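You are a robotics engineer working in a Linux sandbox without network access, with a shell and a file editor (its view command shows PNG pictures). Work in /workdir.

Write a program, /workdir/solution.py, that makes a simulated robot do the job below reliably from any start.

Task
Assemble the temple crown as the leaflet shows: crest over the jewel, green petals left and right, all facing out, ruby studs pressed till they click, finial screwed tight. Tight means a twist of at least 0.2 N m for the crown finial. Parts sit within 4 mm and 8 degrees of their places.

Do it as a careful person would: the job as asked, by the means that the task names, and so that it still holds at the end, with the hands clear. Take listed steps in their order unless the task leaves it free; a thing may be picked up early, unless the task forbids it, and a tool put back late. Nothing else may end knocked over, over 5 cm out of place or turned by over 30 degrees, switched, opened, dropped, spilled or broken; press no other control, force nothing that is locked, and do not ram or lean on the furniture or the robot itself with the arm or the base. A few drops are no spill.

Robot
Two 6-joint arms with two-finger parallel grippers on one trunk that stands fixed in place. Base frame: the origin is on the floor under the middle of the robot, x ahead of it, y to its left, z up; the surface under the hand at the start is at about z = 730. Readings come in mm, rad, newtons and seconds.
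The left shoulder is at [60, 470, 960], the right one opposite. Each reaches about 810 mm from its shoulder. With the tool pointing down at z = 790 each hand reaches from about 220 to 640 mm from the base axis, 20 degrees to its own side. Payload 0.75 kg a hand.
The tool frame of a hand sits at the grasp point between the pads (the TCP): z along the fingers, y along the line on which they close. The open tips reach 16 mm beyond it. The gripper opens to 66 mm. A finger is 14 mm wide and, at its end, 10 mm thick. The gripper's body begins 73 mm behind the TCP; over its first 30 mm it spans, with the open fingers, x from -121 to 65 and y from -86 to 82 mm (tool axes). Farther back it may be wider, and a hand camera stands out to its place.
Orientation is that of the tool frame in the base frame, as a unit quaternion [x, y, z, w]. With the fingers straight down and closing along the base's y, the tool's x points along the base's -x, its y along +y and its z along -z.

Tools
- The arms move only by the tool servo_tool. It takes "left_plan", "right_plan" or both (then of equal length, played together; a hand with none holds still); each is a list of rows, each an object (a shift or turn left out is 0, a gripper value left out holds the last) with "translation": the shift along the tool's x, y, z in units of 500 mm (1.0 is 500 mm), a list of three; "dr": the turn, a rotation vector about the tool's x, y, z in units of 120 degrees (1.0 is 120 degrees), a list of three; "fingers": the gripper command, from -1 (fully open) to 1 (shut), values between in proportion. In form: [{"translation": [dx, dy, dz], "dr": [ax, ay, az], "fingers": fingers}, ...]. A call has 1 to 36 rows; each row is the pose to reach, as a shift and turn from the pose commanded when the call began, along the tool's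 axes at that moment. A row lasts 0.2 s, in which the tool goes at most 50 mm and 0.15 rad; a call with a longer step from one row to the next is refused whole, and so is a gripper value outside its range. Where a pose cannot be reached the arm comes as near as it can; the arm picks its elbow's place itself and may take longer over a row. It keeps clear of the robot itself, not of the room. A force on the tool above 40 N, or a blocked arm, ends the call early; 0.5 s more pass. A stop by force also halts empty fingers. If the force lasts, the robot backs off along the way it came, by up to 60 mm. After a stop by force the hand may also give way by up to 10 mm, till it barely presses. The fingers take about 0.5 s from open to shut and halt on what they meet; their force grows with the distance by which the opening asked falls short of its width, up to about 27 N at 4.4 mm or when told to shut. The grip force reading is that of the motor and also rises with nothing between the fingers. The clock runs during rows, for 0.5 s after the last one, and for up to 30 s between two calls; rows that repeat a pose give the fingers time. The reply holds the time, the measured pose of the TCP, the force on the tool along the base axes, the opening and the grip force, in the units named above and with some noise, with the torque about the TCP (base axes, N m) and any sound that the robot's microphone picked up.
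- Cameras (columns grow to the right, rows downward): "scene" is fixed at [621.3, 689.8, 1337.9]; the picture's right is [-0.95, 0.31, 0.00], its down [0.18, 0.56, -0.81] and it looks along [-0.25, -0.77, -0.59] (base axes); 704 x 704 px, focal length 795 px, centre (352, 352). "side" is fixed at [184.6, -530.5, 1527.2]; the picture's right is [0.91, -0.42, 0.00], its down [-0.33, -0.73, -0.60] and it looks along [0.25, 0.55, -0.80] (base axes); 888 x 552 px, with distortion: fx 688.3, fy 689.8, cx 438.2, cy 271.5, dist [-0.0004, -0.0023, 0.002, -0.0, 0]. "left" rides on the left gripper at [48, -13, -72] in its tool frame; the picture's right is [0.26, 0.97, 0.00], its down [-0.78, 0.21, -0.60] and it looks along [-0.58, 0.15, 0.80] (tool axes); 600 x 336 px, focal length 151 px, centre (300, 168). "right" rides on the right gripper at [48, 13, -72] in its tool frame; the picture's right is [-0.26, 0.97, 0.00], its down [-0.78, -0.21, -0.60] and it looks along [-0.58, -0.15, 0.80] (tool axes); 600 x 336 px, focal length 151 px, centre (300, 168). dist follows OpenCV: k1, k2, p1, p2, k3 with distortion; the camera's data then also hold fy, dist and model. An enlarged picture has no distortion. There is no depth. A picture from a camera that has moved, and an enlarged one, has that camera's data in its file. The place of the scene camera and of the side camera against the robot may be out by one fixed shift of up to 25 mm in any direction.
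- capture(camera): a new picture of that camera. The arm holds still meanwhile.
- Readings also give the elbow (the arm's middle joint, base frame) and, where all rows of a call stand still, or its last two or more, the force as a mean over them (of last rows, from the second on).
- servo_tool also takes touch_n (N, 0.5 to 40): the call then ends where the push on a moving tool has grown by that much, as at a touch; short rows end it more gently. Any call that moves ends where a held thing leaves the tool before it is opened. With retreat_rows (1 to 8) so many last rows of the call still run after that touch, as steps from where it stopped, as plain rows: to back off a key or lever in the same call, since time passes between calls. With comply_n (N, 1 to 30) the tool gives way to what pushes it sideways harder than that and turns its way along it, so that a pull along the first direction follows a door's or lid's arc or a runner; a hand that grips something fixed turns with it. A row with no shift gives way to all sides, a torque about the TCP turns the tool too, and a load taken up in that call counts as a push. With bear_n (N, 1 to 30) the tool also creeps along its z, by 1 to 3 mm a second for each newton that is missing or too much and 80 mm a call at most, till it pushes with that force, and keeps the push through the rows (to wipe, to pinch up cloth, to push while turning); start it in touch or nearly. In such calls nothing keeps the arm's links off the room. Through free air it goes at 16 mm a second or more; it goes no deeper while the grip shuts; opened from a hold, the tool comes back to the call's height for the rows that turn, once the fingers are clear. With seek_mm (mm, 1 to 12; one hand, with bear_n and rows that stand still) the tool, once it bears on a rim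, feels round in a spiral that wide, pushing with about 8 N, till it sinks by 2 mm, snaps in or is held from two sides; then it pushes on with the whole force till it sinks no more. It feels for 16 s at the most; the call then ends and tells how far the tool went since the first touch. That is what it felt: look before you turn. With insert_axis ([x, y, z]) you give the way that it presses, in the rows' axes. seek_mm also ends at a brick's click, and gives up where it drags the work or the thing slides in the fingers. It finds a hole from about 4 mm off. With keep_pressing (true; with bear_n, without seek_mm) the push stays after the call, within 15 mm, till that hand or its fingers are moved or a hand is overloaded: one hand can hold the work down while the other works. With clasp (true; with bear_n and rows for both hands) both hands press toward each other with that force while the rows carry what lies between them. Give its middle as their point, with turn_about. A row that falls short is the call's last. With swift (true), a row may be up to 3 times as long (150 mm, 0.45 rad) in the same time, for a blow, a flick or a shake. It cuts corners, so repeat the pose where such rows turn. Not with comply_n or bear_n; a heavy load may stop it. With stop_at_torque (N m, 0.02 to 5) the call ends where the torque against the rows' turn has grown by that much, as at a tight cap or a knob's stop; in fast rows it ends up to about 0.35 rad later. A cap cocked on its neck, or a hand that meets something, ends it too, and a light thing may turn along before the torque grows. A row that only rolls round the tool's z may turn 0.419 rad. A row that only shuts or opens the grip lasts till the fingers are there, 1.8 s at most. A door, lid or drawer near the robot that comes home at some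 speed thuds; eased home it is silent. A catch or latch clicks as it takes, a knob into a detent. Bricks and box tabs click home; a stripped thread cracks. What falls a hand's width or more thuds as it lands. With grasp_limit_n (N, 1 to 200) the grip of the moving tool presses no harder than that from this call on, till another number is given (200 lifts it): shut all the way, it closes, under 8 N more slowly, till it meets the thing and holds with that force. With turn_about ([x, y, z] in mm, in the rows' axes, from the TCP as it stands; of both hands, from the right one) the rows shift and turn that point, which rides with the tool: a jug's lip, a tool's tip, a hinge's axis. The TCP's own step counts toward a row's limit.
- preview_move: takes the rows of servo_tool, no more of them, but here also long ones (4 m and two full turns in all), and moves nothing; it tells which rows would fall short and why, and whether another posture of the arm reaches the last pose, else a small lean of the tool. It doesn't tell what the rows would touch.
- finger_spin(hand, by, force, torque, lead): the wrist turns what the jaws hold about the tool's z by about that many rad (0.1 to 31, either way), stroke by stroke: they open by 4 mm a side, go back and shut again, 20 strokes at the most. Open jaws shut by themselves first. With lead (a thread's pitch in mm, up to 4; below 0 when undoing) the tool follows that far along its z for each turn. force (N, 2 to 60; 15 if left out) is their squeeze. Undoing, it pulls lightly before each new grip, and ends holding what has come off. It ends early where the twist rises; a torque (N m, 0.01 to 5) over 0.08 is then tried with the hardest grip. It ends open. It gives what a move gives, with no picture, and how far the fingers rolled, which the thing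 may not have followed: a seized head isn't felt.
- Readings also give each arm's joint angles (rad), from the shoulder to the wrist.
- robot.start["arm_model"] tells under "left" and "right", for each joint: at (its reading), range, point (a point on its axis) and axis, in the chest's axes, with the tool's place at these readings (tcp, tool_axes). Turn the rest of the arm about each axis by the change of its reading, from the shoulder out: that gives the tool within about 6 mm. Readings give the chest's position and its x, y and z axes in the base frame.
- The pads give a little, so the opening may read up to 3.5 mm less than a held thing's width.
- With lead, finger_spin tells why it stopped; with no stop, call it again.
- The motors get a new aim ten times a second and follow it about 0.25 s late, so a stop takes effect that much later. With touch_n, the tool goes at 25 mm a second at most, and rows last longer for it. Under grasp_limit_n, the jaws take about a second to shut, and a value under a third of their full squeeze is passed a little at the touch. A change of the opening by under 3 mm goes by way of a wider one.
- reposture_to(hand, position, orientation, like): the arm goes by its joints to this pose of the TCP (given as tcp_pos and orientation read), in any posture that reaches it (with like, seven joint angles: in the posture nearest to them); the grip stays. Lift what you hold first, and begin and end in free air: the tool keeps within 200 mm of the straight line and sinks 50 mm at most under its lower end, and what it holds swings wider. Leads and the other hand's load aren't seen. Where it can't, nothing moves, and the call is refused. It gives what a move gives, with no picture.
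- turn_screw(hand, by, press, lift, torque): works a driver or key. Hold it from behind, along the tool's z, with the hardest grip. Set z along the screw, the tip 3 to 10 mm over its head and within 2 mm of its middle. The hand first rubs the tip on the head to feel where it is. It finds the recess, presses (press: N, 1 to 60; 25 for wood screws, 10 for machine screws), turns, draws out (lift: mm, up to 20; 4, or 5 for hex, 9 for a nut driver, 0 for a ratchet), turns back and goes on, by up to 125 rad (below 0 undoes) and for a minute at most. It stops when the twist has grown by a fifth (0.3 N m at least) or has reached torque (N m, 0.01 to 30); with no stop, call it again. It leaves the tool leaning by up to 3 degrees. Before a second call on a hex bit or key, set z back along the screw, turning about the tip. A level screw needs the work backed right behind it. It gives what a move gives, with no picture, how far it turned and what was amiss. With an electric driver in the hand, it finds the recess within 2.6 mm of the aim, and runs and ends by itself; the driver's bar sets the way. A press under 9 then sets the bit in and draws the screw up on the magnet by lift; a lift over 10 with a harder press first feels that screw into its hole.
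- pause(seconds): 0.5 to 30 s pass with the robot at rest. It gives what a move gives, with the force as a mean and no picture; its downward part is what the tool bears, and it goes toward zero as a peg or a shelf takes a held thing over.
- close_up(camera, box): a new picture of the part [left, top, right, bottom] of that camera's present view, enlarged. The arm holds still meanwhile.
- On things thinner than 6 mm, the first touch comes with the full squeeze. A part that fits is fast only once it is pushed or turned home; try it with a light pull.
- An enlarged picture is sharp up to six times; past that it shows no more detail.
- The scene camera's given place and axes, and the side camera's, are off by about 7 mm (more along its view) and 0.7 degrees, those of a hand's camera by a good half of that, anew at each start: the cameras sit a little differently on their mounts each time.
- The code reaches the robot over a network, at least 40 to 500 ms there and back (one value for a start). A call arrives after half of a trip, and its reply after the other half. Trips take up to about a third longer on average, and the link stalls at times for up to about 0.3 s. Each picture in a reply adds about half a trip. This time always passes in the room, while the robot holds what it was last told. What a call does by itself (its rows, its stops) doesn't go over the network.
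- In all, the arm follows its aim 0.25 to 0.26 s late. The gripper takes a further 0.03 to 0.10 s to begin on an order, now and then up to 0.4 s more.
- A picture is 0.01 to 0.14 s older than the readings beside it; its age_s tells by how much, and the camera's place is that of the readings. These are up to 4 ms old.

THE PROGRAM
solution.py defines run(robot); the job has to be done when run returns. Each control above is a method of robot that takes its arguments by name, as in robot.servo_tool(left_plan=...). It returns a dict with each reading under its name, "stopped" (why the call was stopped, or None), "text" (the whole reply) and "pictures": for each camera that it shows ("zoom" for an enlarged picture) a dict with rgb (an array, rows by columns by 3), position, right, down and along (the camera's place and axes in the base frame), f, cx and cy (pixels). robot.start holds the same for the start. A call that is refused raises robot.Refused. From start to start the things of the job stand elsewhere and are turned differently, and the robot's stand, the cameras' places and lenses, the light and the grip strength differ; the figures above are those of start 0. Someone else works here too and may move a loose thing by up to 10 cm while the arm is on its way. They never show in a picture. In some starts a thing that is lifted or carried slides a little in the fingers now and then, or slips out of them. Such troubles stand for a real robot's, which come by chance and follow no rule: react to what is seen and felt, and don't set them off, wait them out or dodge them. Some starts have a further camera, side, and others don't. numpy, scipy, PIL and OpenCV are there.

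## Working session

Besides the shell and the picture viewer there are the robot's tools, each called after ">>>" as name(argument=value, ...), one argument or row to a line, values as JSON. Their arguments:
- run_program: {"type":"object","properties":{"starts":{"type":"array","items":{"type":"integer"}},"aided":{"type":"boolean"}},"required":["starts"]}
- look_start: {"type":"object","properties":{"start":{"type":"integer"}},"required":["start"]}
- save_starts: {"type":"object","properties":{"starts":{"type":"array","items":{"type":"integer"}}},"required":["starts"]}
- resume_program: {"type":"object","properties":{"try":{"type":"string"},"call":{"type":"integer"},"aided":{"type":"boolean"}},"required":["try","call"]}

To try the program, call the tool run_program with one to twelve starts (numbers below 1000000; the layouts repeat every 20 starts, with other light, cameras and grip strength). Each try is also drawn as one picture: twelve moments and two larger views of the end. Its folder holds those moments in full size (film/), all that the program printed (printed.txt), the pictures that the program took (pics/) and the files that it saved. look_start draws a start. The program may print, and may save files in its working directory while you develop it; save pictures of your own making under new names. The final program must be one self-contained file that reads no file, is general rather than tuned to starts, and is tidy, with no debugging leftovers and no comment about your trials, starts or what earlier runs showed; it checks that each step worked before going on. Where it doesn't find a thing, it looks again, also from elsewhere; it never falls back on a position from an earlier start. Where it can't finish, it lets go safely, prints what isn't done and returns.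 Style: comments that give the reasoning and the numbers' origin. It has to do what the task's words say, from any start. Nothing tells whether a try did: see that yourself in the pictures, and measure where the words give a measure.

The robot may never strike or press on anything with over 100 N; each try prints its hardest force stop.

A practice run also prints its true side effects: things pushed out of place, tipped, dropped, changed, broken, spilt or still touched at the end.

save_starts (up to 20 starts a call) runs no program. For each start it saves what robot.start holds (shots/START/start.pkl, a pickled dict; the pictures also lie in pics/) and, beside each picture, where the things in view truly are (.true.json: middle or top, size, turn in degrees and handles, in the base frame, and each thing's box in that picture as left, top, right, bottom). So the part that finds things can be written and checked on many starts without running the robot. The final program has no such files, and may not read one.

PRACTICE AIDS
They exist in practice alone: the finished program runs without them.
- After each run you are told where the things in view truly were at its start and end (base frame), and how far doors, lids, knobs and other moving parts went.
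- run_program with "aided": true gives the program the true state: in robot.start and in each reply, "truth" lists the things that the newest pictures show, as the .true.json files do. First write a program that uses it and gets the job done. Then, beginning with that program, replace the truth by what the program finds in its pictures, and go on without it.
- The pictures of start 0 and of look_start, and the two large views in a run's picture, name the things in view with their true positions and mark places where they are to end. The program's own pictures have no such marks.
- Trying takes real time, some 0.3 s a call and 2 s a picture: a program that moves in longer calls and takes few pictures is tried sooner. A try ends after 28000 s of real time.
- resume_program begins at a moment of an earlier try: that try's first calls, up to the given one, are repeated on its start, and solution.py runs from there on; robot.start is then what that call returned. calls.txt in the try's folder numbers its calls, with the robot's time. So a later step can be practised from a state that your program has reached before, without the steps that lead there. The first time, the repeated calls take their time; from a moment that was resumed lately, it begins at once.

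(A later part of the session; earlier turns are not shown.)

>>> run_program(
  starts=[134,120,122,126,124,128,135,137],
  aided=true,
)

```text
start 134: the program ran to its end; ended at 1495 s after 785 calls; force stops 0; side effects: none; picture: runs/029_start134/film.png
truly, at the start (base frame, mm): red petal middle [342.0, -126.0, 780.0], turned -90.0 degrees; green petal middle [342.0, -196.0, 780.0], turned -90.0 degrees; red petal middle [342.0, -266.0, 780.0], turned -90.0 degrees; red petal middle [412.0, -126.0, 780.0], turned -90.0 degrees; red petal middle [412.0, -196.0, 780.0], turned -90.0 degrees; green petal middle [412.0, -266.0, 780.0], turned -90.0 degrees; gold crest middle [492.0, -136.0, 791.0], turned -90.0 degrees; halo middle [567.0, -251.0, 828.0], turned -90.0 degrees; wide tier middle [381.0, 284.0, 773.0], turned -105.0 degrees; round tier middle [423.0, 476.0, 746.0], turned -153.0 degrees; beaded ring middle [583.0, 235.0, 751.0], turned 116.0 degrees; small tier middle [299.0, 380.0, 758.0], turned -93.0 degrees; ruby stud middle [522.0, 74.0, 760.0], turned -90.0 degrees; ruby stud middle [522.0, 24.0, 760.0], turned -90.0 degrees; ruby stud middle [522.0, -26.0, 760.0], turned -90.0 degrees; ruby stud middle [572.0, 74.0, 760.0], turned -90.0 degrees
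truly, at the end (base frame, mm): red petal middle [342.0, -126.0, 780.0], turned -90.0 degrees; green petal middle [342.0, -196.0, 780.0], turned -90.0 degrees; red petal middle [342.0, -266.0, 780.0], turned -90.0 degrees; red petal middle [412.0, -126.0, 780.0], turned -90.0 degrees; red petal middle [412.0, -196.0, 780.0], turned -90.0 degrees; green petal middle [412.0, -266.0, 780.0], turned -90.0 degrees; gold crest middle [340.0, 25.0, 807.0], turned -91.0 degrees; halo middle [444.0, 22.0, 844.0], turned 90.0 degrees; wide tier middle [391.0, 24.0, 809.0], turned 89.0 degrees; round tier middle [391.0, 23.0, 853.0], turned 67.0 degrees; beaded ring middle [392.0, 24.0, 875.0], turned 80.0 degrees; small tier middle [392.0, 23.0, 895.0], turned 14.0 degrees; ruby stud middle [522.0, 74.0, 760.0], turned -90.0 degrees; ruby stud middle [522.0, 24.0, 760.0], turned -90.0 degrees; ruby stud middle [522.0, -26.0, 760.0], turned -90.0 degrees; ruby stud middle [572.0, 74.0, 760.0], turned -90.0 degrees
The crown is assembled: its studs have clicked, and its finial has borne 0.28 N m.

start 120: the program ran to its end; ended at 1887 s after 927 calls; force stops 11, the hardest at 47 N; side effects: tc halo is still touched; picture: runs/029_start120/film.png
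truly, at the start (base frame, mm): red petal middle [342.0, -176.0, 780.0], turned -90.0 degrees; green petal middle [342.0, -246.0, 780.0], turned -90.0 degrees; red petal middle [342.0, -316.0, 780.0], turned -90.0 degrees; red petal middle [412.0, -176.0, 780.0], turned -90.0 degrees; red petal middle [412.0, -246.0, 780.0], turned -90.0 degrees; green petal middle [412.0, -316.0, 780.0], turned -90.0 degrees; gold crest middle [492.0, -186.0, 791.0], turned -90.0 degrees; halo middle [567.0, -301.0, 828.0], turned -90.0 degrees; wide tier middle [447.0, 105.0, 773.0], turned -7.0 degrees; round tier middle [314.0, 336.0, 761.0], turned 153.0 degrees; beaded ring middle [535.0, 222.0, 751.0], turned 102.0 degrees; small tier middle [493.0, 327.0, 758.0], turned 6.0 degrees; ruby stud middle [522.0, 24.0, 760.0], turned -90.0 degrees; ruby stud middle [522.0, -26.0, 760.0], turned -90.0 degrees; ruby stud middle [522.0, -76.0, 760.0], turned -90.0 degrees; ruby stud middle [572.0, 24.0, 760.0], turned -90.0 degrees
truly, at the end (base frame, mm): red petal middle [342.0, -176.0, 780.0], turned -90.0 degrees; green petal middle [342.0, -246.0, 780.0], turned -90.0 degrees; red petal middle [342.0, -316.0, 780.0], turned -90.0 degrees; red petal middle [412.0, -176.0, 780.0], turned -90.0 degrees; red petal middle [412.0, -246.0, 780.0], turned -90.0 degrees; green petal middle [412.0, -316.0, 780.0], turned -90.0 degrees; gold crest middle [366.0, -39.0, 807.0], turned -101.0 degrees; halo middle [288.0, 20.0, 823.0], turned -30.0 degrees; wide tier middle [416.0, -48.0, 809.0], turned -41.0 degrees; round tier middle [417.0, -48.0, 853.0], turned -10.0 degrees; beaded ring middle [417.0, -49.0, 875.0], turned 104.0 degrees; small tier middle [417.0, -48.0, 895.0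], turned 152.0 degrees; ruby stud middle [522.0, 24.0, 760.0], turned -90.0 degrees; ruby stud middle [522.0, -26.0, 760.0], turned -90.0 degrees; ruby stud middle [522.0, -76.0, 760.0], turned -90.0 degrees; ruby stud middle [572.0, 24.0, 760.0], turned -90.0 degrees
Trouble with the finial: the right hand doesn't get to its grip.
Trouble with the finial: the right hand doesn't get to its grip.
Trouble with the finial: the base isn't where it was.
Trouble with the halo: something is in the way of the right hand.
Trouble with the halo: something is in the way of the right hand.
Trouble with the halo: something is in the way of the right hand.
Trouble with the halo: something is in the way of the right hand.

start 122: the program ran to its end; ended at 1390 s after 728 calls; force stops 0; side effects: none; picture: runs/029_start122/film.png
truly, at the start (base frame, mm): red petal middle [342.0, -176.0, 780.0], turned -90.0 degrees; green petal middle [342.0, -246.0, 780.0], turned -90.0 degrees; red petal middle [342.0, -316.0, 780.0], turned -90.0 degrees; red petal middle [412.0, -176.0, 780.0], turned -90.0 degrees; red petal middle [412.0, -246.0, 780.0], turned -90.0 degrees; green petal middle [412.0, -316.0, 780.0], turned -90.0 degrees; gold crest middle [492.0, -186.0, 791.0], turned -90.0 degrees; halo middle [567.0, -301.0, 828.0], turned -90.0 degrees; wide tier middle [405.0, 122.0, 773.0], turned 178.0 degrees; round tier middle [370.0, 220.0, 761.0], turned 70.0 degrees; beaded ring middle [596.0, 191.0, 751.0], turned 0.0 degrees; small tier middle [411.0, 414.0, 743.0], turned 132.0 degrees; ruby stud middle [522.0, 24.0, 760.0], turned -90.0 degrees; ruby stud middle [522.0, -26.0, 760.0], turned -90.0 degrees; ruby stud middle [522.0,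 -76.0, 760.0], turned -90.0 degrees; ruby stud middle [572.0, 24.0, 760.0], turned -90.0 degrees
truly, at the end (base frame, mm): red petal middle [342.0, -176.0, 780.0], turned -90.0 degrees; green petal middle [342.0, -246.0, 780.0], turned -90.0 degrees; red petal middle [342.0, -316.0, 780.0], turned -90.0 degrees; red petal middle [412.0, -176.0, 780.0], turned -90.0 degrees; red petal middle [412.0, -246.0, 780.0], turned -90.0 degrees; green petal middle [412.0, -316.0, 780.0], turned -90.0 degrees; gold crest middle [339.0, -32.0, 807.0], turned -89.0 degrees; halo middle [443.0, -30.0, 844.0], turned 91.0 degrees; wide tier middle [391.0, -31.0, 809.0], turned 152.0 degrees; round tier middle [391.0, -30.0, 853.0], turned 142.0 degrees; beaded ring middle [391.0, -30.0, 875.0], turned -20.0 degrees; small tier middle [391.0, -30.0, 895.0], turned 94.0 degrees; ruby stud middle [522.0, 24.0, 760.0], turned -90.0 degrees; ruby stud middle [522.0, -26.0, 760.0], turned -90.0 degrees; ruby stud middle [522.0, -76.0, 760.0], turned -90.0 degrees; ruby stud middle [572.0, 24.0, 760.0], turned -90.0 degrees
Trouble with the wide tier: the wide tier isn't where it should be.
Trouble with the finial: the finial doesn't turn with the fingers.
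The crown is assembled: its studs have clicked, and its finial has borne 0.26 N m.

start 126: the program ran to its end; ended at 1249 s after 715 calls; force stops 0; side effects: none; picture: runs/029_start126/film.png
truly, at the start (base frame, mm): red petal middle [342.0, -126.0, 780.0], turned -90.0 degrees; green petal middle [342.0, -196.0, 780.0], turned -90.0 degrees; red petal middle [342.0, -266.0, 780.0], turned -90.0 degrees; red petal middle [412.0, -126.0, 780.0], turned -90.0 degrees; red petal middle [412.0, -196.0, 780.0], turned -90.0 degrees; green petal middle [412.0, -266.0, 780.0], turned -90.0 degrees; gold crest middle [492.0, -136.0, 791.0], turned -90.0 degrees; halo middle [567.0, -251.0, 828.0], turned -90.0 degrees; wide tier middle [366.0, 161.0, 773.0], turned 75.0 degrees; round tier middle [315.0, 299.0, 761.0], turned 91.0 degrees; beaded ring middle [388.0, 331.0, 751.0], turned 160.0 degrees; small tier middle [547.0, -69.0, 758.0], turned -91.0 degrees; ruby stud middle [522.0, 74.0, 760.0], turned -90.0 degrees; ruby stud middle [522.0, 24.0, 760.0], turned -90.0 degrees; ruby stud middle [522.0, -26.0, 760.0], turned -90.0 degrees; ruby stud middle [572.0, 74.0, 760.0], turned -90.0 degrees
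truly, at the end (base frame, mm): red petal middle [342.0, -126.0, 780.0], turned -90.0 degrees; green petal middle [342.0, -196.0, 780.0], turned -90.0 degrees; red petal middle [342.0, -266.0, 780.0], turned -90.0 degrees; red petal middle [412.0, -126.0, 780.0], turned -90.0 degrees; red petal middle [412.0, -196.0, 780.0], turned -90.0 degrees; green petal middle [412.0, -266.0, 780.0], turned -90.0 degrees; gold crest middle [341.0, 35.0, 807.0], turned -87.0 degrees; halo middle [444.0, 40.0, 844.0], turned 93.0 degrees; wide tier middle [392.0, 38.0, 809.0], turned 93.0 degrees; round tier middle [392.0, 38.0, 853.0], turned -75.0 degrees; beaded ring middle [393.0, 38.0, 875.0], turned -11.0 degrees; small tier middle [393.0, 38.0, 895.0], turned -121.0 degrees; ruby stud middle [522.0, 74.0, 760.0], turned -90.0 degrees; ruby stud middle [522.0, 24.0, 760.0], turned -90.0 degrees; ruby stud middle [522.0, -26.0, 760.0], turned -90.0 degrees; ruby stud middle [572.0, 74.0, 760.0], turned -90.0 degrees
The crown is assembled: its studs have clicked, and its finial has borne 0.26 N m.

start 124: the program ran to its end; ended at 1350 s after 668 calls; force stops 0; side effects: none; picture: runs/029_start124/film.png
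truly, at the start (base frame, mm): red petal middle [342.0, -176.0, 780.0], turned -90.0 degrees; green petal middle [342.0, -246.0, 780.0], turned -90.0 degrees; red petal middle [342.0, -316.0, 780.0], turned -90.0 degrees; red petal middle [412.0, -176.0, 780.0], turned -90.0 degrees; red petal middle [412.0, -246.0, 780.0], turned -90.0 degrees; green petal middle [412.0, -316.0, 780.0], turned -90.0 degrees; gold crest middle [492.0, -186.0, 791.0], turned -90.0 degrees; halo middle [567.0, -301.0, 828.0], turned -90.0 degrees; wide tier middle [487.0, 337.0, 773.0], turned 151.0 degrees; round tier middle [313.0, 204.0, 761.0], turned 43.0 degrees; beaded ring middle [496.0, 217.0, 751.0], turned -21.0 degrees; small tier middle [590.0, 75.0, 758.0], turned -26.0 degrees; ruby stud middle [522.0, 24.0, 760.0], turned -90.0 degrees; ruby stud middle [522.0, -26.0, 760.0], turned -90.0 degrees; ruby stud middle [522.0, -76.0, 760.0], turned -90.0 degrees; ruby stud middle [572.0, 24.0, 760.0], turned -90.0 degrees
truly, at the end (base frame, mm): red petal middle [342.0, -176.0, 780.0], turned -90.0 degrees; green petal middle [342.0, -246.0, 780.0], turned -90.0 degrees; red petal middle [342.0, -316.0, 780.0], turned -90.0 degrees; red petal middle [412.0, -176.0, 780.0], turned -90.0 degrees; red petal middle [412.0, -246.0, 780.0], turned -90.0 degrees; green petal middle [412.0, -316.0, 780.0], turned -90.0 degrees; gold crest middle [335.0, -37.0, 807.0], turned -96.0 degrees; halo middle [436.0, -46.0, 844.0], turned 84.0 degrees; wide tier middle [387.0, -42.0, 809.0], turned 145.0 degrees; round tier middle [387.0, -42.0, 853.0], turned 122.0 degrees; beaded ring middle [386.0, -41.0, 875.0], turned -105.0 degrees; small tier middle [387.0, -41.0, 895.0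], turned -61.0 degrees; ruby stud middle [522.0, 24.0, 760.0], turned -90.0 degrees; ruby stud middle [522.0, -26.0, 760.0], turned -90.0 degrees; ruby stud middle [522.0, -76.0, 760.0], turned -90.0 degrees; ruby stud middle [572.0, 24.0, 760.0], turned -90.0 degrees
Trouble with the round tier: the round tier isn't where it should be.
The crown is assembled: its studs have clicked, and its finial has borne 0.29 N m.

start 128: the program ran to its end; ended at 1230 s after 704 calls; force stops 0; side effects: none; picture: runs/029_start128/film.png
truly, at the start (base frame, mm): red petal middle [342.0, -176.0, 780.0], turned -90.0 degrees; green petal middle [342.0, -246.0, 780.0], turned -90.0 degrees; red petal middle [342.0, -316.0, 780.0], turned -90.0 degrees; red petal middle [412.0, -176.0, 780.0], turned -90.0 degrees; red petal middle [412.0, -246.0, 780.0], turned -90.0 degrees; green petal middle [412.0, -316.0, 780.0], turned -90.0 degrees; gold crest middle [492.0, -186.0, 791.0], turned -90.0 degrees; halo middle [567.0, -301.0, 828.0], turned -90.0 degrees; wide tier middle [339.0, 146.0, 773.0], turned -64.0 degrees; round tier middle [523.0, 336.0, 761.0], turned -169.0 degrees; beaded ring middle [427.0, 362.0, 744.0], turned -147.0 degrees; small tier middle [395.0, 258.0, 758.0], turned 2.0 degrees; ruby stud middle [522.0, 24.0, 760.0], turned -90.0 degrees; ruby stud middle [522.0, -26.0, 760.0], turned -90.0 degrees; ruby stud middle [522.0, -76.0, 760.0], turned -90.0 degrees; ruby stud middle [572.0, 24.0, 760.0], turned -90.0 degrees
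truly, at the end (base frame, mm): red petal middle [342.0, -176.0, 780.0], turned -90.0 degrees; green petal middle [342.0, -246.0, 780.0], turned -90.0 degrees; red petal middle [342.0, -316.0, 780.0], turned -90.0 degrees; red petal middle [412.0, -176.0, 780.0], turned -90.0 degrees; red petal middle [412.0, -246.0, 780.0], turned -90.0 degrees; green petal middle [412.0, -316.0, 780.0], turned -90.0 degrees; gold crest middle [342.0, -26.0, 807.0], turned -91.0 degrees; halo middle [446.0, -28.0, 844.0], turned 89.0 degrees; wide tier middle [395.0, -27.0, 809.0], turned 30.0 degrees; round tier middle [395.0, -27.0, 853.0], turned 84.0 degrees; beaded ring middle [394.0, -27.0, 875.0], turned 44.0 degrees; small tier middle [394.0, -27.0, 895.0], turned 84.0 degrees; ruby stud middle [522.0, 24.0, 760.0], turned -90.0 degrees; ruby stud middle [522.0, -26.0, 760.0], turned -90.0 degrees; ruby stud middle [522.0, -76.0, 760.0], turned -90.0 degrees; ruby stud middle [572.0, 24.0, 760.0], turned -90.0 degrees
The crown is assembled: its studs have clicked, and its finial has borne 0.27 N m.

start 135: the program ran to its end; ended at 1321 s after 695 calls; force stops 0; side effects: none; picture: runs/029_start135/film.png
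truly, at the start (base frame, mm): red petal middle [342.0, -176.0, 780.0], turned -90.0 degrees; green petal middle [342.0, -246.0, 780.0], turned -90.0 degrees; red petal middle [342.0, -316.0, 780.0], turned -90.0 degrees; red petal middle [412.0, -176.0, 780.0], turned -90.0 degrees; red petal middle [412.0, -246.0, 780.0], turned -90.0 degrees; green petal middle [412.0, -316.0, 780.0], turned -90.0 degrees; gold crest middle [492.0, -186.0, 791.0], turned -90.0 degrees; halo middle [567.0, -301.0, 828.0], turned -90.0 degrees; wide tier middle [474.0, 209.0, 773.0], turned -14.0 degrees; round tier middle [311.0, 325.0, 761.0], turned 69.0 degrees; beaded ring middle [581.0, 157.0, 751.0], turned 27.0 degrees; small tier middle [548.0, 316.0, 758.0], turned -144.0 degrees; ruby stud middle [522.0, 24.0, 760.0], turned -90.0 degrees; ruby stud middle [522.0, -26.0, 760.0], turned -90.0 degrees; ruby stud middle [522.0, -76.0, 760.0], turned -90.0 degrees; ruby stud middle [572.0, 24.0, 760.0], turned -90.0 degrees
truly, at the end (base frame, mm): red petal middle [342.0, -176.0, 780.0], turned -90.0 degrees; green petal middle [342.0, -246.0, 780.0], turned -90.0 degrees; red petal middle [342.0, -316.0, 780.0], turned -90.0 degrees; red petal middle [412.0, -176.0, 780.0], turned -90.0 degrees; red petal middle [412.0, -246.0, 780.0], turned -90.0 degrees; green petal middle [412.0, -316.0, 780.0], turned -90.0 degrees; gold crest middle [339.0, -33.0, 807.0], turned -88.0 degrees; halo middle [443.0, -29.0, 844.0], turned 92.0 degrees; wide tier middle [390.0, -31.0, 809.0], turned -90.0 degrees; round tier middle [391.0, -32.0, 853.0], turned 140.0 degrees; beaded ring middle [390.0, -31.0, 875.0], turned 5.0 degrees; small tier middle [391.0, -31.0, 895.0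], turned -130.0 degrees; ruby stud middle [522.0, 24.0, 760.0], turned -90.0 degrees; ruby stud middle [522.0, -26.0, 760.0], turned -90.0 degrees; ruby stud middle [522.0, -76.0, 760.0], turned -90.0 degrees; ruby stud middle [572.0, 24.0, 760.0], turned -90.0 degrees
Trouble with the round tier: stopped on its way (forced).
Trouble with the round tier: the round tier has slipped out of the fingers.
The crown is assembled: its studs have clicked, and its finial has borne 0.26 N m.

start 137: the program ran to its end; ended at 1146 s after 524 calls; force stops 0; side effects: none; picture: runs/029_start137/film.png
truly, at the start (base frame, mm): red petal middle [342.0, -176.0, 780.0], turned -90.0 degrees; green petal middle [342.0, -246.0, 780.0], turned -90.0 degrees; red petal middle [342.0, -316.0, 780.0], turned -90.0 degrees; red petal middle [412.0, -176.0, 780.0], turned -90.0 degrees; red petal middle [412.0, -246.0, 780.0], turned -90.0 degrees; green petal middle [412.0, -316.0, 780.0], turned -90.0 degrees; gold crest middle [492.0, -186.0, 791.0], turned -90.0 degrees; halo middle [567.0, -301.0, 828.0], turned -90.0 degrees; wide tier middle [334.0, 118.0, 773.0], turned -177.0 degrees; round tier middle [528.0, 177.0, 761.0], turned 119.0 degrees; beaded ring middle [413.0, 240.0, 751.0], turned -175.0 degrees; small tier middle [456.0, 359.0, 751.0], turned -108.0 degrees; ruby stud middle [522.0, 24.0, 760.0], turned -90.0 degrees; ruby stud middle [522.0, -26.0, 760.0], turned -90.0 degrees; ruby stud middle [522.0, -76.0, 760.0], turned -90.0 degrees; ruby stud middle [572.0, 24.0, 760.0], turned -90.0 degrees
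truly, at the end (base frame, mm): red petal middle [342.0, -176.0, 780.0], turned -90.0 degrees; green petal middle [342.0, -246.0, 780.0], turned -90.0 degrees; red petal middle [342.0, -316.0, 780.0], turned -90.0 degrees; red petal middle [412.0, -176.0, 780.0], turned -90.0 degrees; red petal middle [412.0, -246.0, 780.0], turned -90.0 degrees; green petal middle [412.0, -316.0, 780.0], turned -90.0 degrees; gold crest middle [341.0, -28.0, 807.0], turned -89.0 degrees; halo middle [567.0, -301.0, 828.0], turned -90.0 degrees; wide tier middle [393.0, -27.0, 809.0], turned 90.0 degrees; round tier middle [392.0, -27.0, 853.0], turned 50.0 degrees; beaded ring middle [392.0, -27.0, 875.0], turned -108.0 degrees; small tier middle [880.0, 574.0, 743.0], turned 34.0 degrees; ruby stud middle [522.0, 24.0, 760.0], turned -90.0 degrees; ruby stud middle [522.0, -26.0, 760.0], turned -90.0 degrees; ruby stud middle [522.0, -76.0, 760.0], turned -90.0 degrees; ruby stud middle [572.0, 24.0, 760.0], turned -90.0 degrees
Trouble with the wide tier: stopped on its way (forced).
Trouble with the wide tier: the wide tier has slipped out of the fingers.
Trouble with the small tier: stopped on its way (forced).
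Trouble with the small tier: the small tier has slipped out of the fingers.
Trouble with the small tier: the small tier is nowhere to be seen.
Trouble with the small tier: the small tier is nowhere to be seen.
Trouble with the small tier: the small tier is nowhere to be seen.
Trouble with the small tier: the small tier is nowhere to be seen.
Not finished: the small tier isn't on after 6 attempts.  Still to be put on: small tier, finial, halo.
```

```bash
cd /workdir && ls && ls runs | tail -20 && for d in runs/029_start*; do echo == $d; grep -n -E "SHIFTED|BROUGHT|finial access|Trouble|CRASH" $d/log.txt | cut -c1-220 | head -20; done
```

```text
__pycache__
ba.py
build.sh
clean_v1.py
dev
e1.py
e2.py
e3.py
e4.py
e5.py
e6.py
e7.py
e8.py
e9.py
ed.py
em.py
em2.py
ex.py
fixed.pkl
grid.py
lifts.npy
m1.py
m2.py
mont.py
pics
runs
sc0.npy
shots
solution.py
src
src_ctx10a
src_ctx11a
src_ctx12a
src_ctx12b
src_ctx6
src_ctx8
src_ctx9
start0
summ.py
t1.py
t10.py
t11.py
t12.py
t13.py
t14.py
t15.py
t16.py
t17.py
t18.py
t2.py
t20.py
t21.py
t22.py
t23.py
t24.py
t25.py
t26.py
t27.py
t28.py
t29.py
t3.py
t30.py
t31.py
t32.py
t33.py
t34.py
t35.py
t36.py
t37.py
t38.py
t4.py
t40.py
t41.py
t42.py
t43.py
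t5.py
t50.py
t51.py
t52.py
t53.py
t54.py
t54.txt
t55.py
t56.py
t57.py
t6.py
t60.py
t60a.txt
t60b.txt
t61.py
t62.py
t63.py
t64.py
t64a.txt
t64b.txt
t65.py
t66.py
t67.py
t7.py
t70.py
t71.py
t72.py
t73.py
t73a.txt
t73b.txt
t74.py
t75.py
t76.py
t8.py
t9.py
v
vis.py
028_start100
028_start102
028_start104
028_start106
028_start108
028_start111
028_start112
028_start114
028_start115
028_start117
028_start119
028_start94
029_start120
029_start122
029_start124
029_start126
029_start128
029_start134
029_start135
029_start137
== runs/029_start120
106:[352 672] SHIFTED ('stretch', 8) [4.  2.6 0.1] [ 0.6  0.8 -0. ]
107:[352 672] finial access 13.036390039161446
153:[453 901] PRINT Trouble with the finial: the right hand doesn't get to its grip.
172:[484 992] PRINT Trouble with the finial: the right hand doesn't get to its grip.
174:[491 1006] PRINT Trouble with the finial: the base isn't where it was.
365:[823 1653] PRINT Trouble with the halo: something is in the way of the right hand.
370:[853 1721] PRINT Trouble with the halo: something is in the way of the right hand.
375:[879 1787] PRINT Trouble with the halo: something is in the way of the right hand.
376:[906 1846] PRINT Trouble with the halo: something is in the way of the right hand.
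377:[927 1887] CRASH Traceback (most recent call last):
== runs/029_start122
24:[126 308] PRINT Trouble with the wide tier: the wide tier isn't where it should be.
115:[350 677] SHIFTED ('stretch', 5) [ 2.4 -0.4  0.1] [ 0.6  0.8 -0. ]
116:[350 677] finial access 1.4815271455102645
281:[619 1163] PRINT Trouble with the finial: the finial doesn't turn with the fingers.
== runs/029_start124
40:[185 421] PRINT Trouble with the round tier: the round tier isn't where it should be.
107:[353 721] SHIFTED ('draw', 25) [12.1  4.7  0.2] [ 0.6  0.8 -0. ]
108:[353 721] finial access inf
120:[375 770] BROUGHT [ -4.3 -14.2   0.4]
== runs/029_start126
110:[359 584] SHIFTED ('draw', 30) [18.8 -6.8 -0. ] [ 0.6 -0.8 -0. ]
111:[359 584] finial access inf
125:[392 640] BROUGHT [ 0.8 11.9  0. ]
== runs/029_start128
101:[318 569] SHIFTED ('draw', 5) [2.8 0.1 0.2] [ 0.6  0.8 -0. ]
102:[318 569] finial access 1.5770253262622018
103:[318 569] BROUGHT [2.8 0.1 0.2]
== runs/029_start134
110:[346 649] SHIFTED ('stretch', 7) [ 0.3 -1.6  0.1] [ 0.6 -0.8 -0. ]
111:[346 649] finial access 2.6984951663284598
== runs/029_start135
50:[193 421] PRINT Trouble with the round tier: stopped on its way (forced).
51:[193 421] PRINT Trouble with the round tier: the round tier has slipped out of the fingers.
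108:[339 671] finial access 0.4135539699797482
109:[339 671] BROUGHT [ 0.9 -3.8  0.2]
== runs/029_start137
31:[142 319] PRINT Trouble with the wide tier: stopped on its way (forced).
32:[142 319] PRINT Trouble with the wide tier: the wide tier has slipped out of the fingers.
102:[326 586] PRINT Trouble with the small tier: stopped on its way (forced).
103:[326 586] PRINT Trouble with the small tier: the small tier has slipped out of the fingers.
106:[369 705] PRINT Trouble with the small tier: the small tier is nowhere to be seen.
109:[417 852] PRINT Trouble with the small tier: the small tier is nowhere to be seen.
115:[479 1022] PRINT Trouble with the small tier: the small tier is nowhere to be seen.
118:[523 1141] PRINT Trouble with the small tier: the small tier is nowhere to be seen.
```

```bash
cd /workdir && cat src/n_screw.py
```

```text
# ---------------------------------------------------------------------------------------------
# The finial.  Only the last joint turns it: then the rest of the arm stands still, and the base,
# which slides at 3 N, isn't dragged about.
# ---------------------------------------------------------------------------------------------

FINIAL_SEAT, THREAD_START, PITCH = 164.0, 6.3, 1.0  # over the mat, over the seat, and mm a turn
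STROKE = 2.5  # the joint goes this far to either side (rad)
ADVANCE = PITCH * STROKE / np.pi  # mm a stroke
COLLAR = FINIAL.widths[0]
ROOM_TO_TURN = COLLAR + 10  # the fingers' opening while they go back
# With a weak grip the fingers slip round the collar at 0.15 N m, and the base turns on the mat at
# about as much.  A push cures both, so the tips are set where they can bear on the collar's upper edge.
TURNING = grip(13 * Z, leaning(0.0, 0.0), 0)
# Twists in N m beyond the reading while the thread runs, which is the joint's friction and 0.03 for
# the thread.  A reading strays by 0.02.
SEATED, TIGHT, AMPLE = 0.09, 0.21, 0.25


class Screwer(Carrier):
    """Starts the finial on its thread and screws it tight."""

    def __init__(self, robot):
        super().__init__(robot)
        self.running = []  # the twists that were read while the thread ran
        self.twist = 0.0   # the most beyond those that the finial has borne

    def bring_within_reach(self, finial, place):
        """An upright hand may only just reach the spindle's end, and the base creeps by some mm as it is
        worked on.  If that has taken it too far, it is drawn to 15 mm nearer than it stood at first."""
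        if Access(self.arms, self.relief(finial), FINIAL, place, PUTTING).cost.min() > STRETCH_COST:
            self.slide_base(15 * unit(self.nearer_arm(np.zeros(3)).root[:3, 3] * [1, 1, 0]))

    def start_thread(self, arm, finial, place):
        """Sets the finial on the spindle's end, and gives it most of a turn before it lets go."""
        for _ in range(4):
            turned_place = self.line_up(arm, finial, place, -STROKE)
            # The fingers touch only near their tips, which mustn't get under the collar.
            if not 2.5 < apply(inv(finial.place.seat), TIP)[2] < 10:
                raise Trouble("the finial sits badly in the fingers")
            seat, tip = turned_place.T @ inv(finial.place.seat), finial.place.seat[:3, 3]
            arm.descend(seat, THREAD_START + 2.5, 0.6, tip)
            self.sink(arm, seat, tip, THREAD_START - 1.5, 2.5)
            arm.bear(2, tip)
            # On the spindle's rim it stands only 2 mm higher, which the readings can't tell; but it stands aside.
            views = [self.look_close(arm, finial.middle, 50)] + self.watchers(finial.middle - 20 * Z, 70, [finial])
            self.note(views, finial)  # DEV
            self.measure_crown(views)
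            self.measure_in_hand(arm, finial, views)
            self.mark("thread", arm, place.T @ inv(finial.place.seat), finial.place.seat[:3, 3], 0)  # DEV
            if norm((finial.T - place.T)[:2, 3]) < 1.8:
                finial.place, finial.haunts = turned_place.turned(pose((THREAD_START - ADVANCE) * Z)), []
                self.stroke(arm, finial)
                return
            arm.relax()
            arm.lift(12, 5)
            self.rise(arm)
        raise Trouble("the finial doesn't go onto the spindle")

    def turn_on(self, arm, angle):
        """Turns the finial on by this angle; returns the twist as read."""
        if not arm.roll(arm.goal[5] + angle) or not COLLAR - 5 < arm.width < COLLAR + 2:
            raise Trouble("the finial doesn't turn with the fingers")
        self.mark_twist("roll", arm, TIP)  # DEV
        return arm.read("moment")[2]

    def tighten(self, arm, finial):
        """Turns a seated finial on in steps that add 0.02 N m each; True if it comes tight."""
        for force in (12, 17, 23):  # this reads up to 30 N, and calls are stopped at 40
            if arm.push < force + 1:
                arm.bear(force, TIP)
        twists, most = [], 0.0
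        while most < AMPLE and len(twists) < 30:
            twists.append(self.turn_on(arm, 0.06) - np.median(self.running))
            # Fingers that have slid down the collar rub on the small tier, which reads as a twist too.
            if arm.goal[5] > HIGHEST[5] or apply(arm.tool, TIP)[2] < finial.T[2, 3] + 5:
                return False
            most = max(most, sum(twists[-3:]) / 3)
        self.mark_twist(f"tightened {np.round(twists, 2).tolist()} {np.median(self.running)}", arm, TIP)  # DEV
        self.twist = most
        return most > TIGHT

    def stroke(self, arm, finial):
        """Turns the finial on to the stroke's end or until it is tight, and opens; True if it is tight."""
        height = finial.T[2, 3] - FINIAL_SEAT
        near = height < ADVANCE + 0.8  # the pictures give the height to about half a mm
        arm.bear(12 if near else 2, TIP)
        try:
            for step in [0.06] + [0.2] * 24 if near else [STROKE / 3] * 6:
                twist = self.turn_on(arm, step)
                if not near:
                    self.running.append(twist)
                if twist > np.median(self.running) + SEATED:
                    return height < 3 and self.tighten(arm, finial)
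            return False
        finally:
            arm.roll(arm.q[5])
            arm.relax()
            arm.grip(ROOM_TO_TURN)

    def measure_height(self, arm, finial, place):
        """Finds how far over its seat the finial stands on the spindle, with the fingers open."""
        at = finial.middle
        views = [self.look_close(arm, at - 15 * Z, 65)] + self.watchers(at - 40 * Z, 90, [finial])
        self.note(views, finial)  # DEV
        self.measure_crown(views)
        poses = shifted(place.T, np.outer(np.arange(-1, 9.0), Z))
        fit = self.seek([finial], views, poses, 1.0, lambda T: belief([0.5, 0.5, 2], 0.5))
        if fit.sought > 20 and fit.share < SOME_FIT:
            finial.lost = True
            raise Trouble("the finial has come off the spindle")
        finial.move(fit.T)
        return finial.T[2, 3] - FINIAL_SEAT

    def screw_down(self, finial, place):
        """Turns a finial that has caught on the thread, stroke by stroke, until it is tight on its seat."""
        def grip_poses():
            return pose(finial.T[:3, 3]) @ FINIAL.turns @ TURNING

        def grip_pose():
            return min(grip_poses(), key=lambda T: abs(arm.joints_for(T)[5] + STROKE))

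        arm = next((arm for arm in self.arms if norm(arm.miss(grip_poses()[0], TIP)) < 15), None)
        if arm is None:
            arm = max(self.arms, key=lambda arm: slack(arm.joints_for(grip_poses())).max())
            self.hover(arm, grip_pose(), 55, ROOM_TO_TURN)
            self.take_bearings(arm, finial.middle)
            arm.descend(grip_pose(), 20, 2)
        tight = False
        for _ in range(int(THREAD_START / ADVANCE) + 6):
            if not tight:
                arm.roll(-STROKE)
            height = self.measure_height(arm, finial, place)
            self.mark_twist(f"height {height:.1f}", arm, TIP)  # DEV
            if tight:
                break
            arm.reach(grip_pose(), 0.6)
            arm.grip(0)
            tight = self.stroke(arm, finial)
        arm.lift(20, 5)
        self.rise(arm, 25)
        finial.fast = tight and height < 2
        if not finial.fast:
            raise Trouble("the finial doesn't come tight on its seat")
```

```bash
cd /workdir && cat src/o_job.py
```

```text
# ---------------------------------------------------------------------------------------------
# The job
# ---------------------------------------------------------------------------------------------

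ATTEMPTS = 6  # at each step: enough for a part that is moved and drops as well


def is_askew(thing, place):
    """Whether a wide tier is turned by more than 5 of the 8 degrees that are allowed."""
    return thing.kind is WIDE_TIER and all(differ(thing.T, T, np.inf, 5) for T in place.T @ thing.kind.turns)


class Job(Screwer):
    """Goes through the leaflet."""

    def __init__(self, robot):
        super().__init__(robot)
        self.steps = []
        self.mounted = {}  # the thing in each of the leaflet's places

    def leaflet(self):
        """The leaflet's steps in their order, as (kind, place); the jewel is under the slot at 180 degrees."""
        def in_slots(kind, *angles):
            return [(kind, Place(self.base, slot(degrees), 15)) for degrees in angles]

        def on_spindle(kind, height, **more):
            return [(kind, Place(self.base, pose(height * Z), SPINDLE_TOP - height, **more))]

        wide = next(thing for thing in self.things if thing.kind is WIDE_TIER)
        return (in_slots(CREST, 180) + in_slots(RED_PETAL, 45, 135, 315, 225) + in_slots(GREEN_PETAL, 90, 270)
                + on_spindle(WIDE_TIER, BASE_TOP) + [(STUD, Place(wide, pose(hole), 7)) for hole in STUD_HOLES]
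                + on_spindle(ROUND_TIER, 92) + on_spindle(RING, 124) + on_spindle(SMALL_TIER, 137)
                + on_spindle(FINIAL, FINIAL_SEAT, lean=3 * DEG) + in_slots(HALO, 0))

    def free_hands(self, anyhow):
        """Takes the hands up from wherever a step broke off, and puts down what they hold."""
        for arm in sorted(self.arms, key=lambda arm: arm is self.offering):
            if not self.parked(arm):
                if arm.push > CONTACT:
                    arm.relax()
                self.rise(arm)
        self.end_offer()
        for arm in self.arms:
            for thing in self.held_by(arm):
                self.check_hold(arm, thing)
                self.set_down(arm, thing, anyhow)

    def try_to_mount(self, kind, place, whim):
        spare = [thing for thing in self.things if thing.kind is kind and thing not in self.mounted.values()]
        thing = next((thing for thing in spare if thing.place.origin is place and not is_askew(thing, place)), None)
        if thing is None:
            if kind is FINIAL:
                self.bring_within_reach(spare[0], place)
            arm, thing = self.fetch(spare, place, whim)
            if kind is FINIAL:
                self.start_thread(arm, thing, place)
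            else:
                self.put(arm, thing, place)
                self.inspect(arm, thing)
        if is_askew(thing, place):
            raise Trouble(f"the {kind.name} is turned")
        if kind is FINIAL and not thing.fast:
            self.screw_down(thing, place)
        if kind is STUD and not thing.fast:
            self.press_home(thing)
        self.mounted[place] = thing

    def mount(self, kind, place):
        for attempt in range(ATTEMPTS):
            try:
                if attempt:
                    self.free_hands(attempt > 3)
                self.survey()
                if attempt:  # what went wrong may have shifted the crown
                    self.view_crown()
                return self.try_to_mount(kind, place, 3.0 * attempt)
            except (Trouble, self.robot.Refused) as trouble:
                print(f"Trouble with the {kind.name}: {trouble}.")
        raise Trouble(f"the {kind.name} isn't on after {ATTEMPTS} attempts")

    def check_crown(self):
        """Looks the whole crown over; what isn't in its place any more no longer counts as mounted."""
        views = self.view_crown()
        for place, thing in list(self.mounted.items()):
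            seen = self.seen_in_place(thing, views)
            if not seen and seen is not None:
                self.look_again(thing)
            if thing.lost:
                del self.mounted[place]

    def assemble(self):
        self.calibrate()
        self.take_stock()
        self.steps = self.leaflet()
        for _ in range(2):
            for kind, place in self.steps:
                if place not in self.mounted:
                    self.mount(kind, place)
                    self.step_done(kind)  # DEV
            self.check_crown()
            if len(self.mounted) == len(self.steps):
                return
        raise Trouble("a part has come out of its place again")

    def leave(self):
        """Lets go of everything and takes the hands away."""
        for attempt in range(ATTEMPTS):
            try:
                self.free_hands(attempt > 1)
                for arm in self.arms:
                    self.park(arm)
                return
            except (Trouble, self.robot.Refused) as trouble:
                print(f"Trouble in leaving: {trouble}.")


def run(robot):
    job = None
    try:
        job = Job(robot)
        job.assemble()
        print(f"The crown is assembled: its studs have clicked, and its finial has borne {job.twist:.2f} N m.")
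    except (Trouble, robot.Refused) as trouble:
        undone = [kind.name for kind, place in job.steps if place not in job.mounted] if job and job.steps else ["all"]
        print(f"Not finished: {trouble}.  Still to be put on: {', '.join(undone)}.")
    if job:
        job.leave()
```

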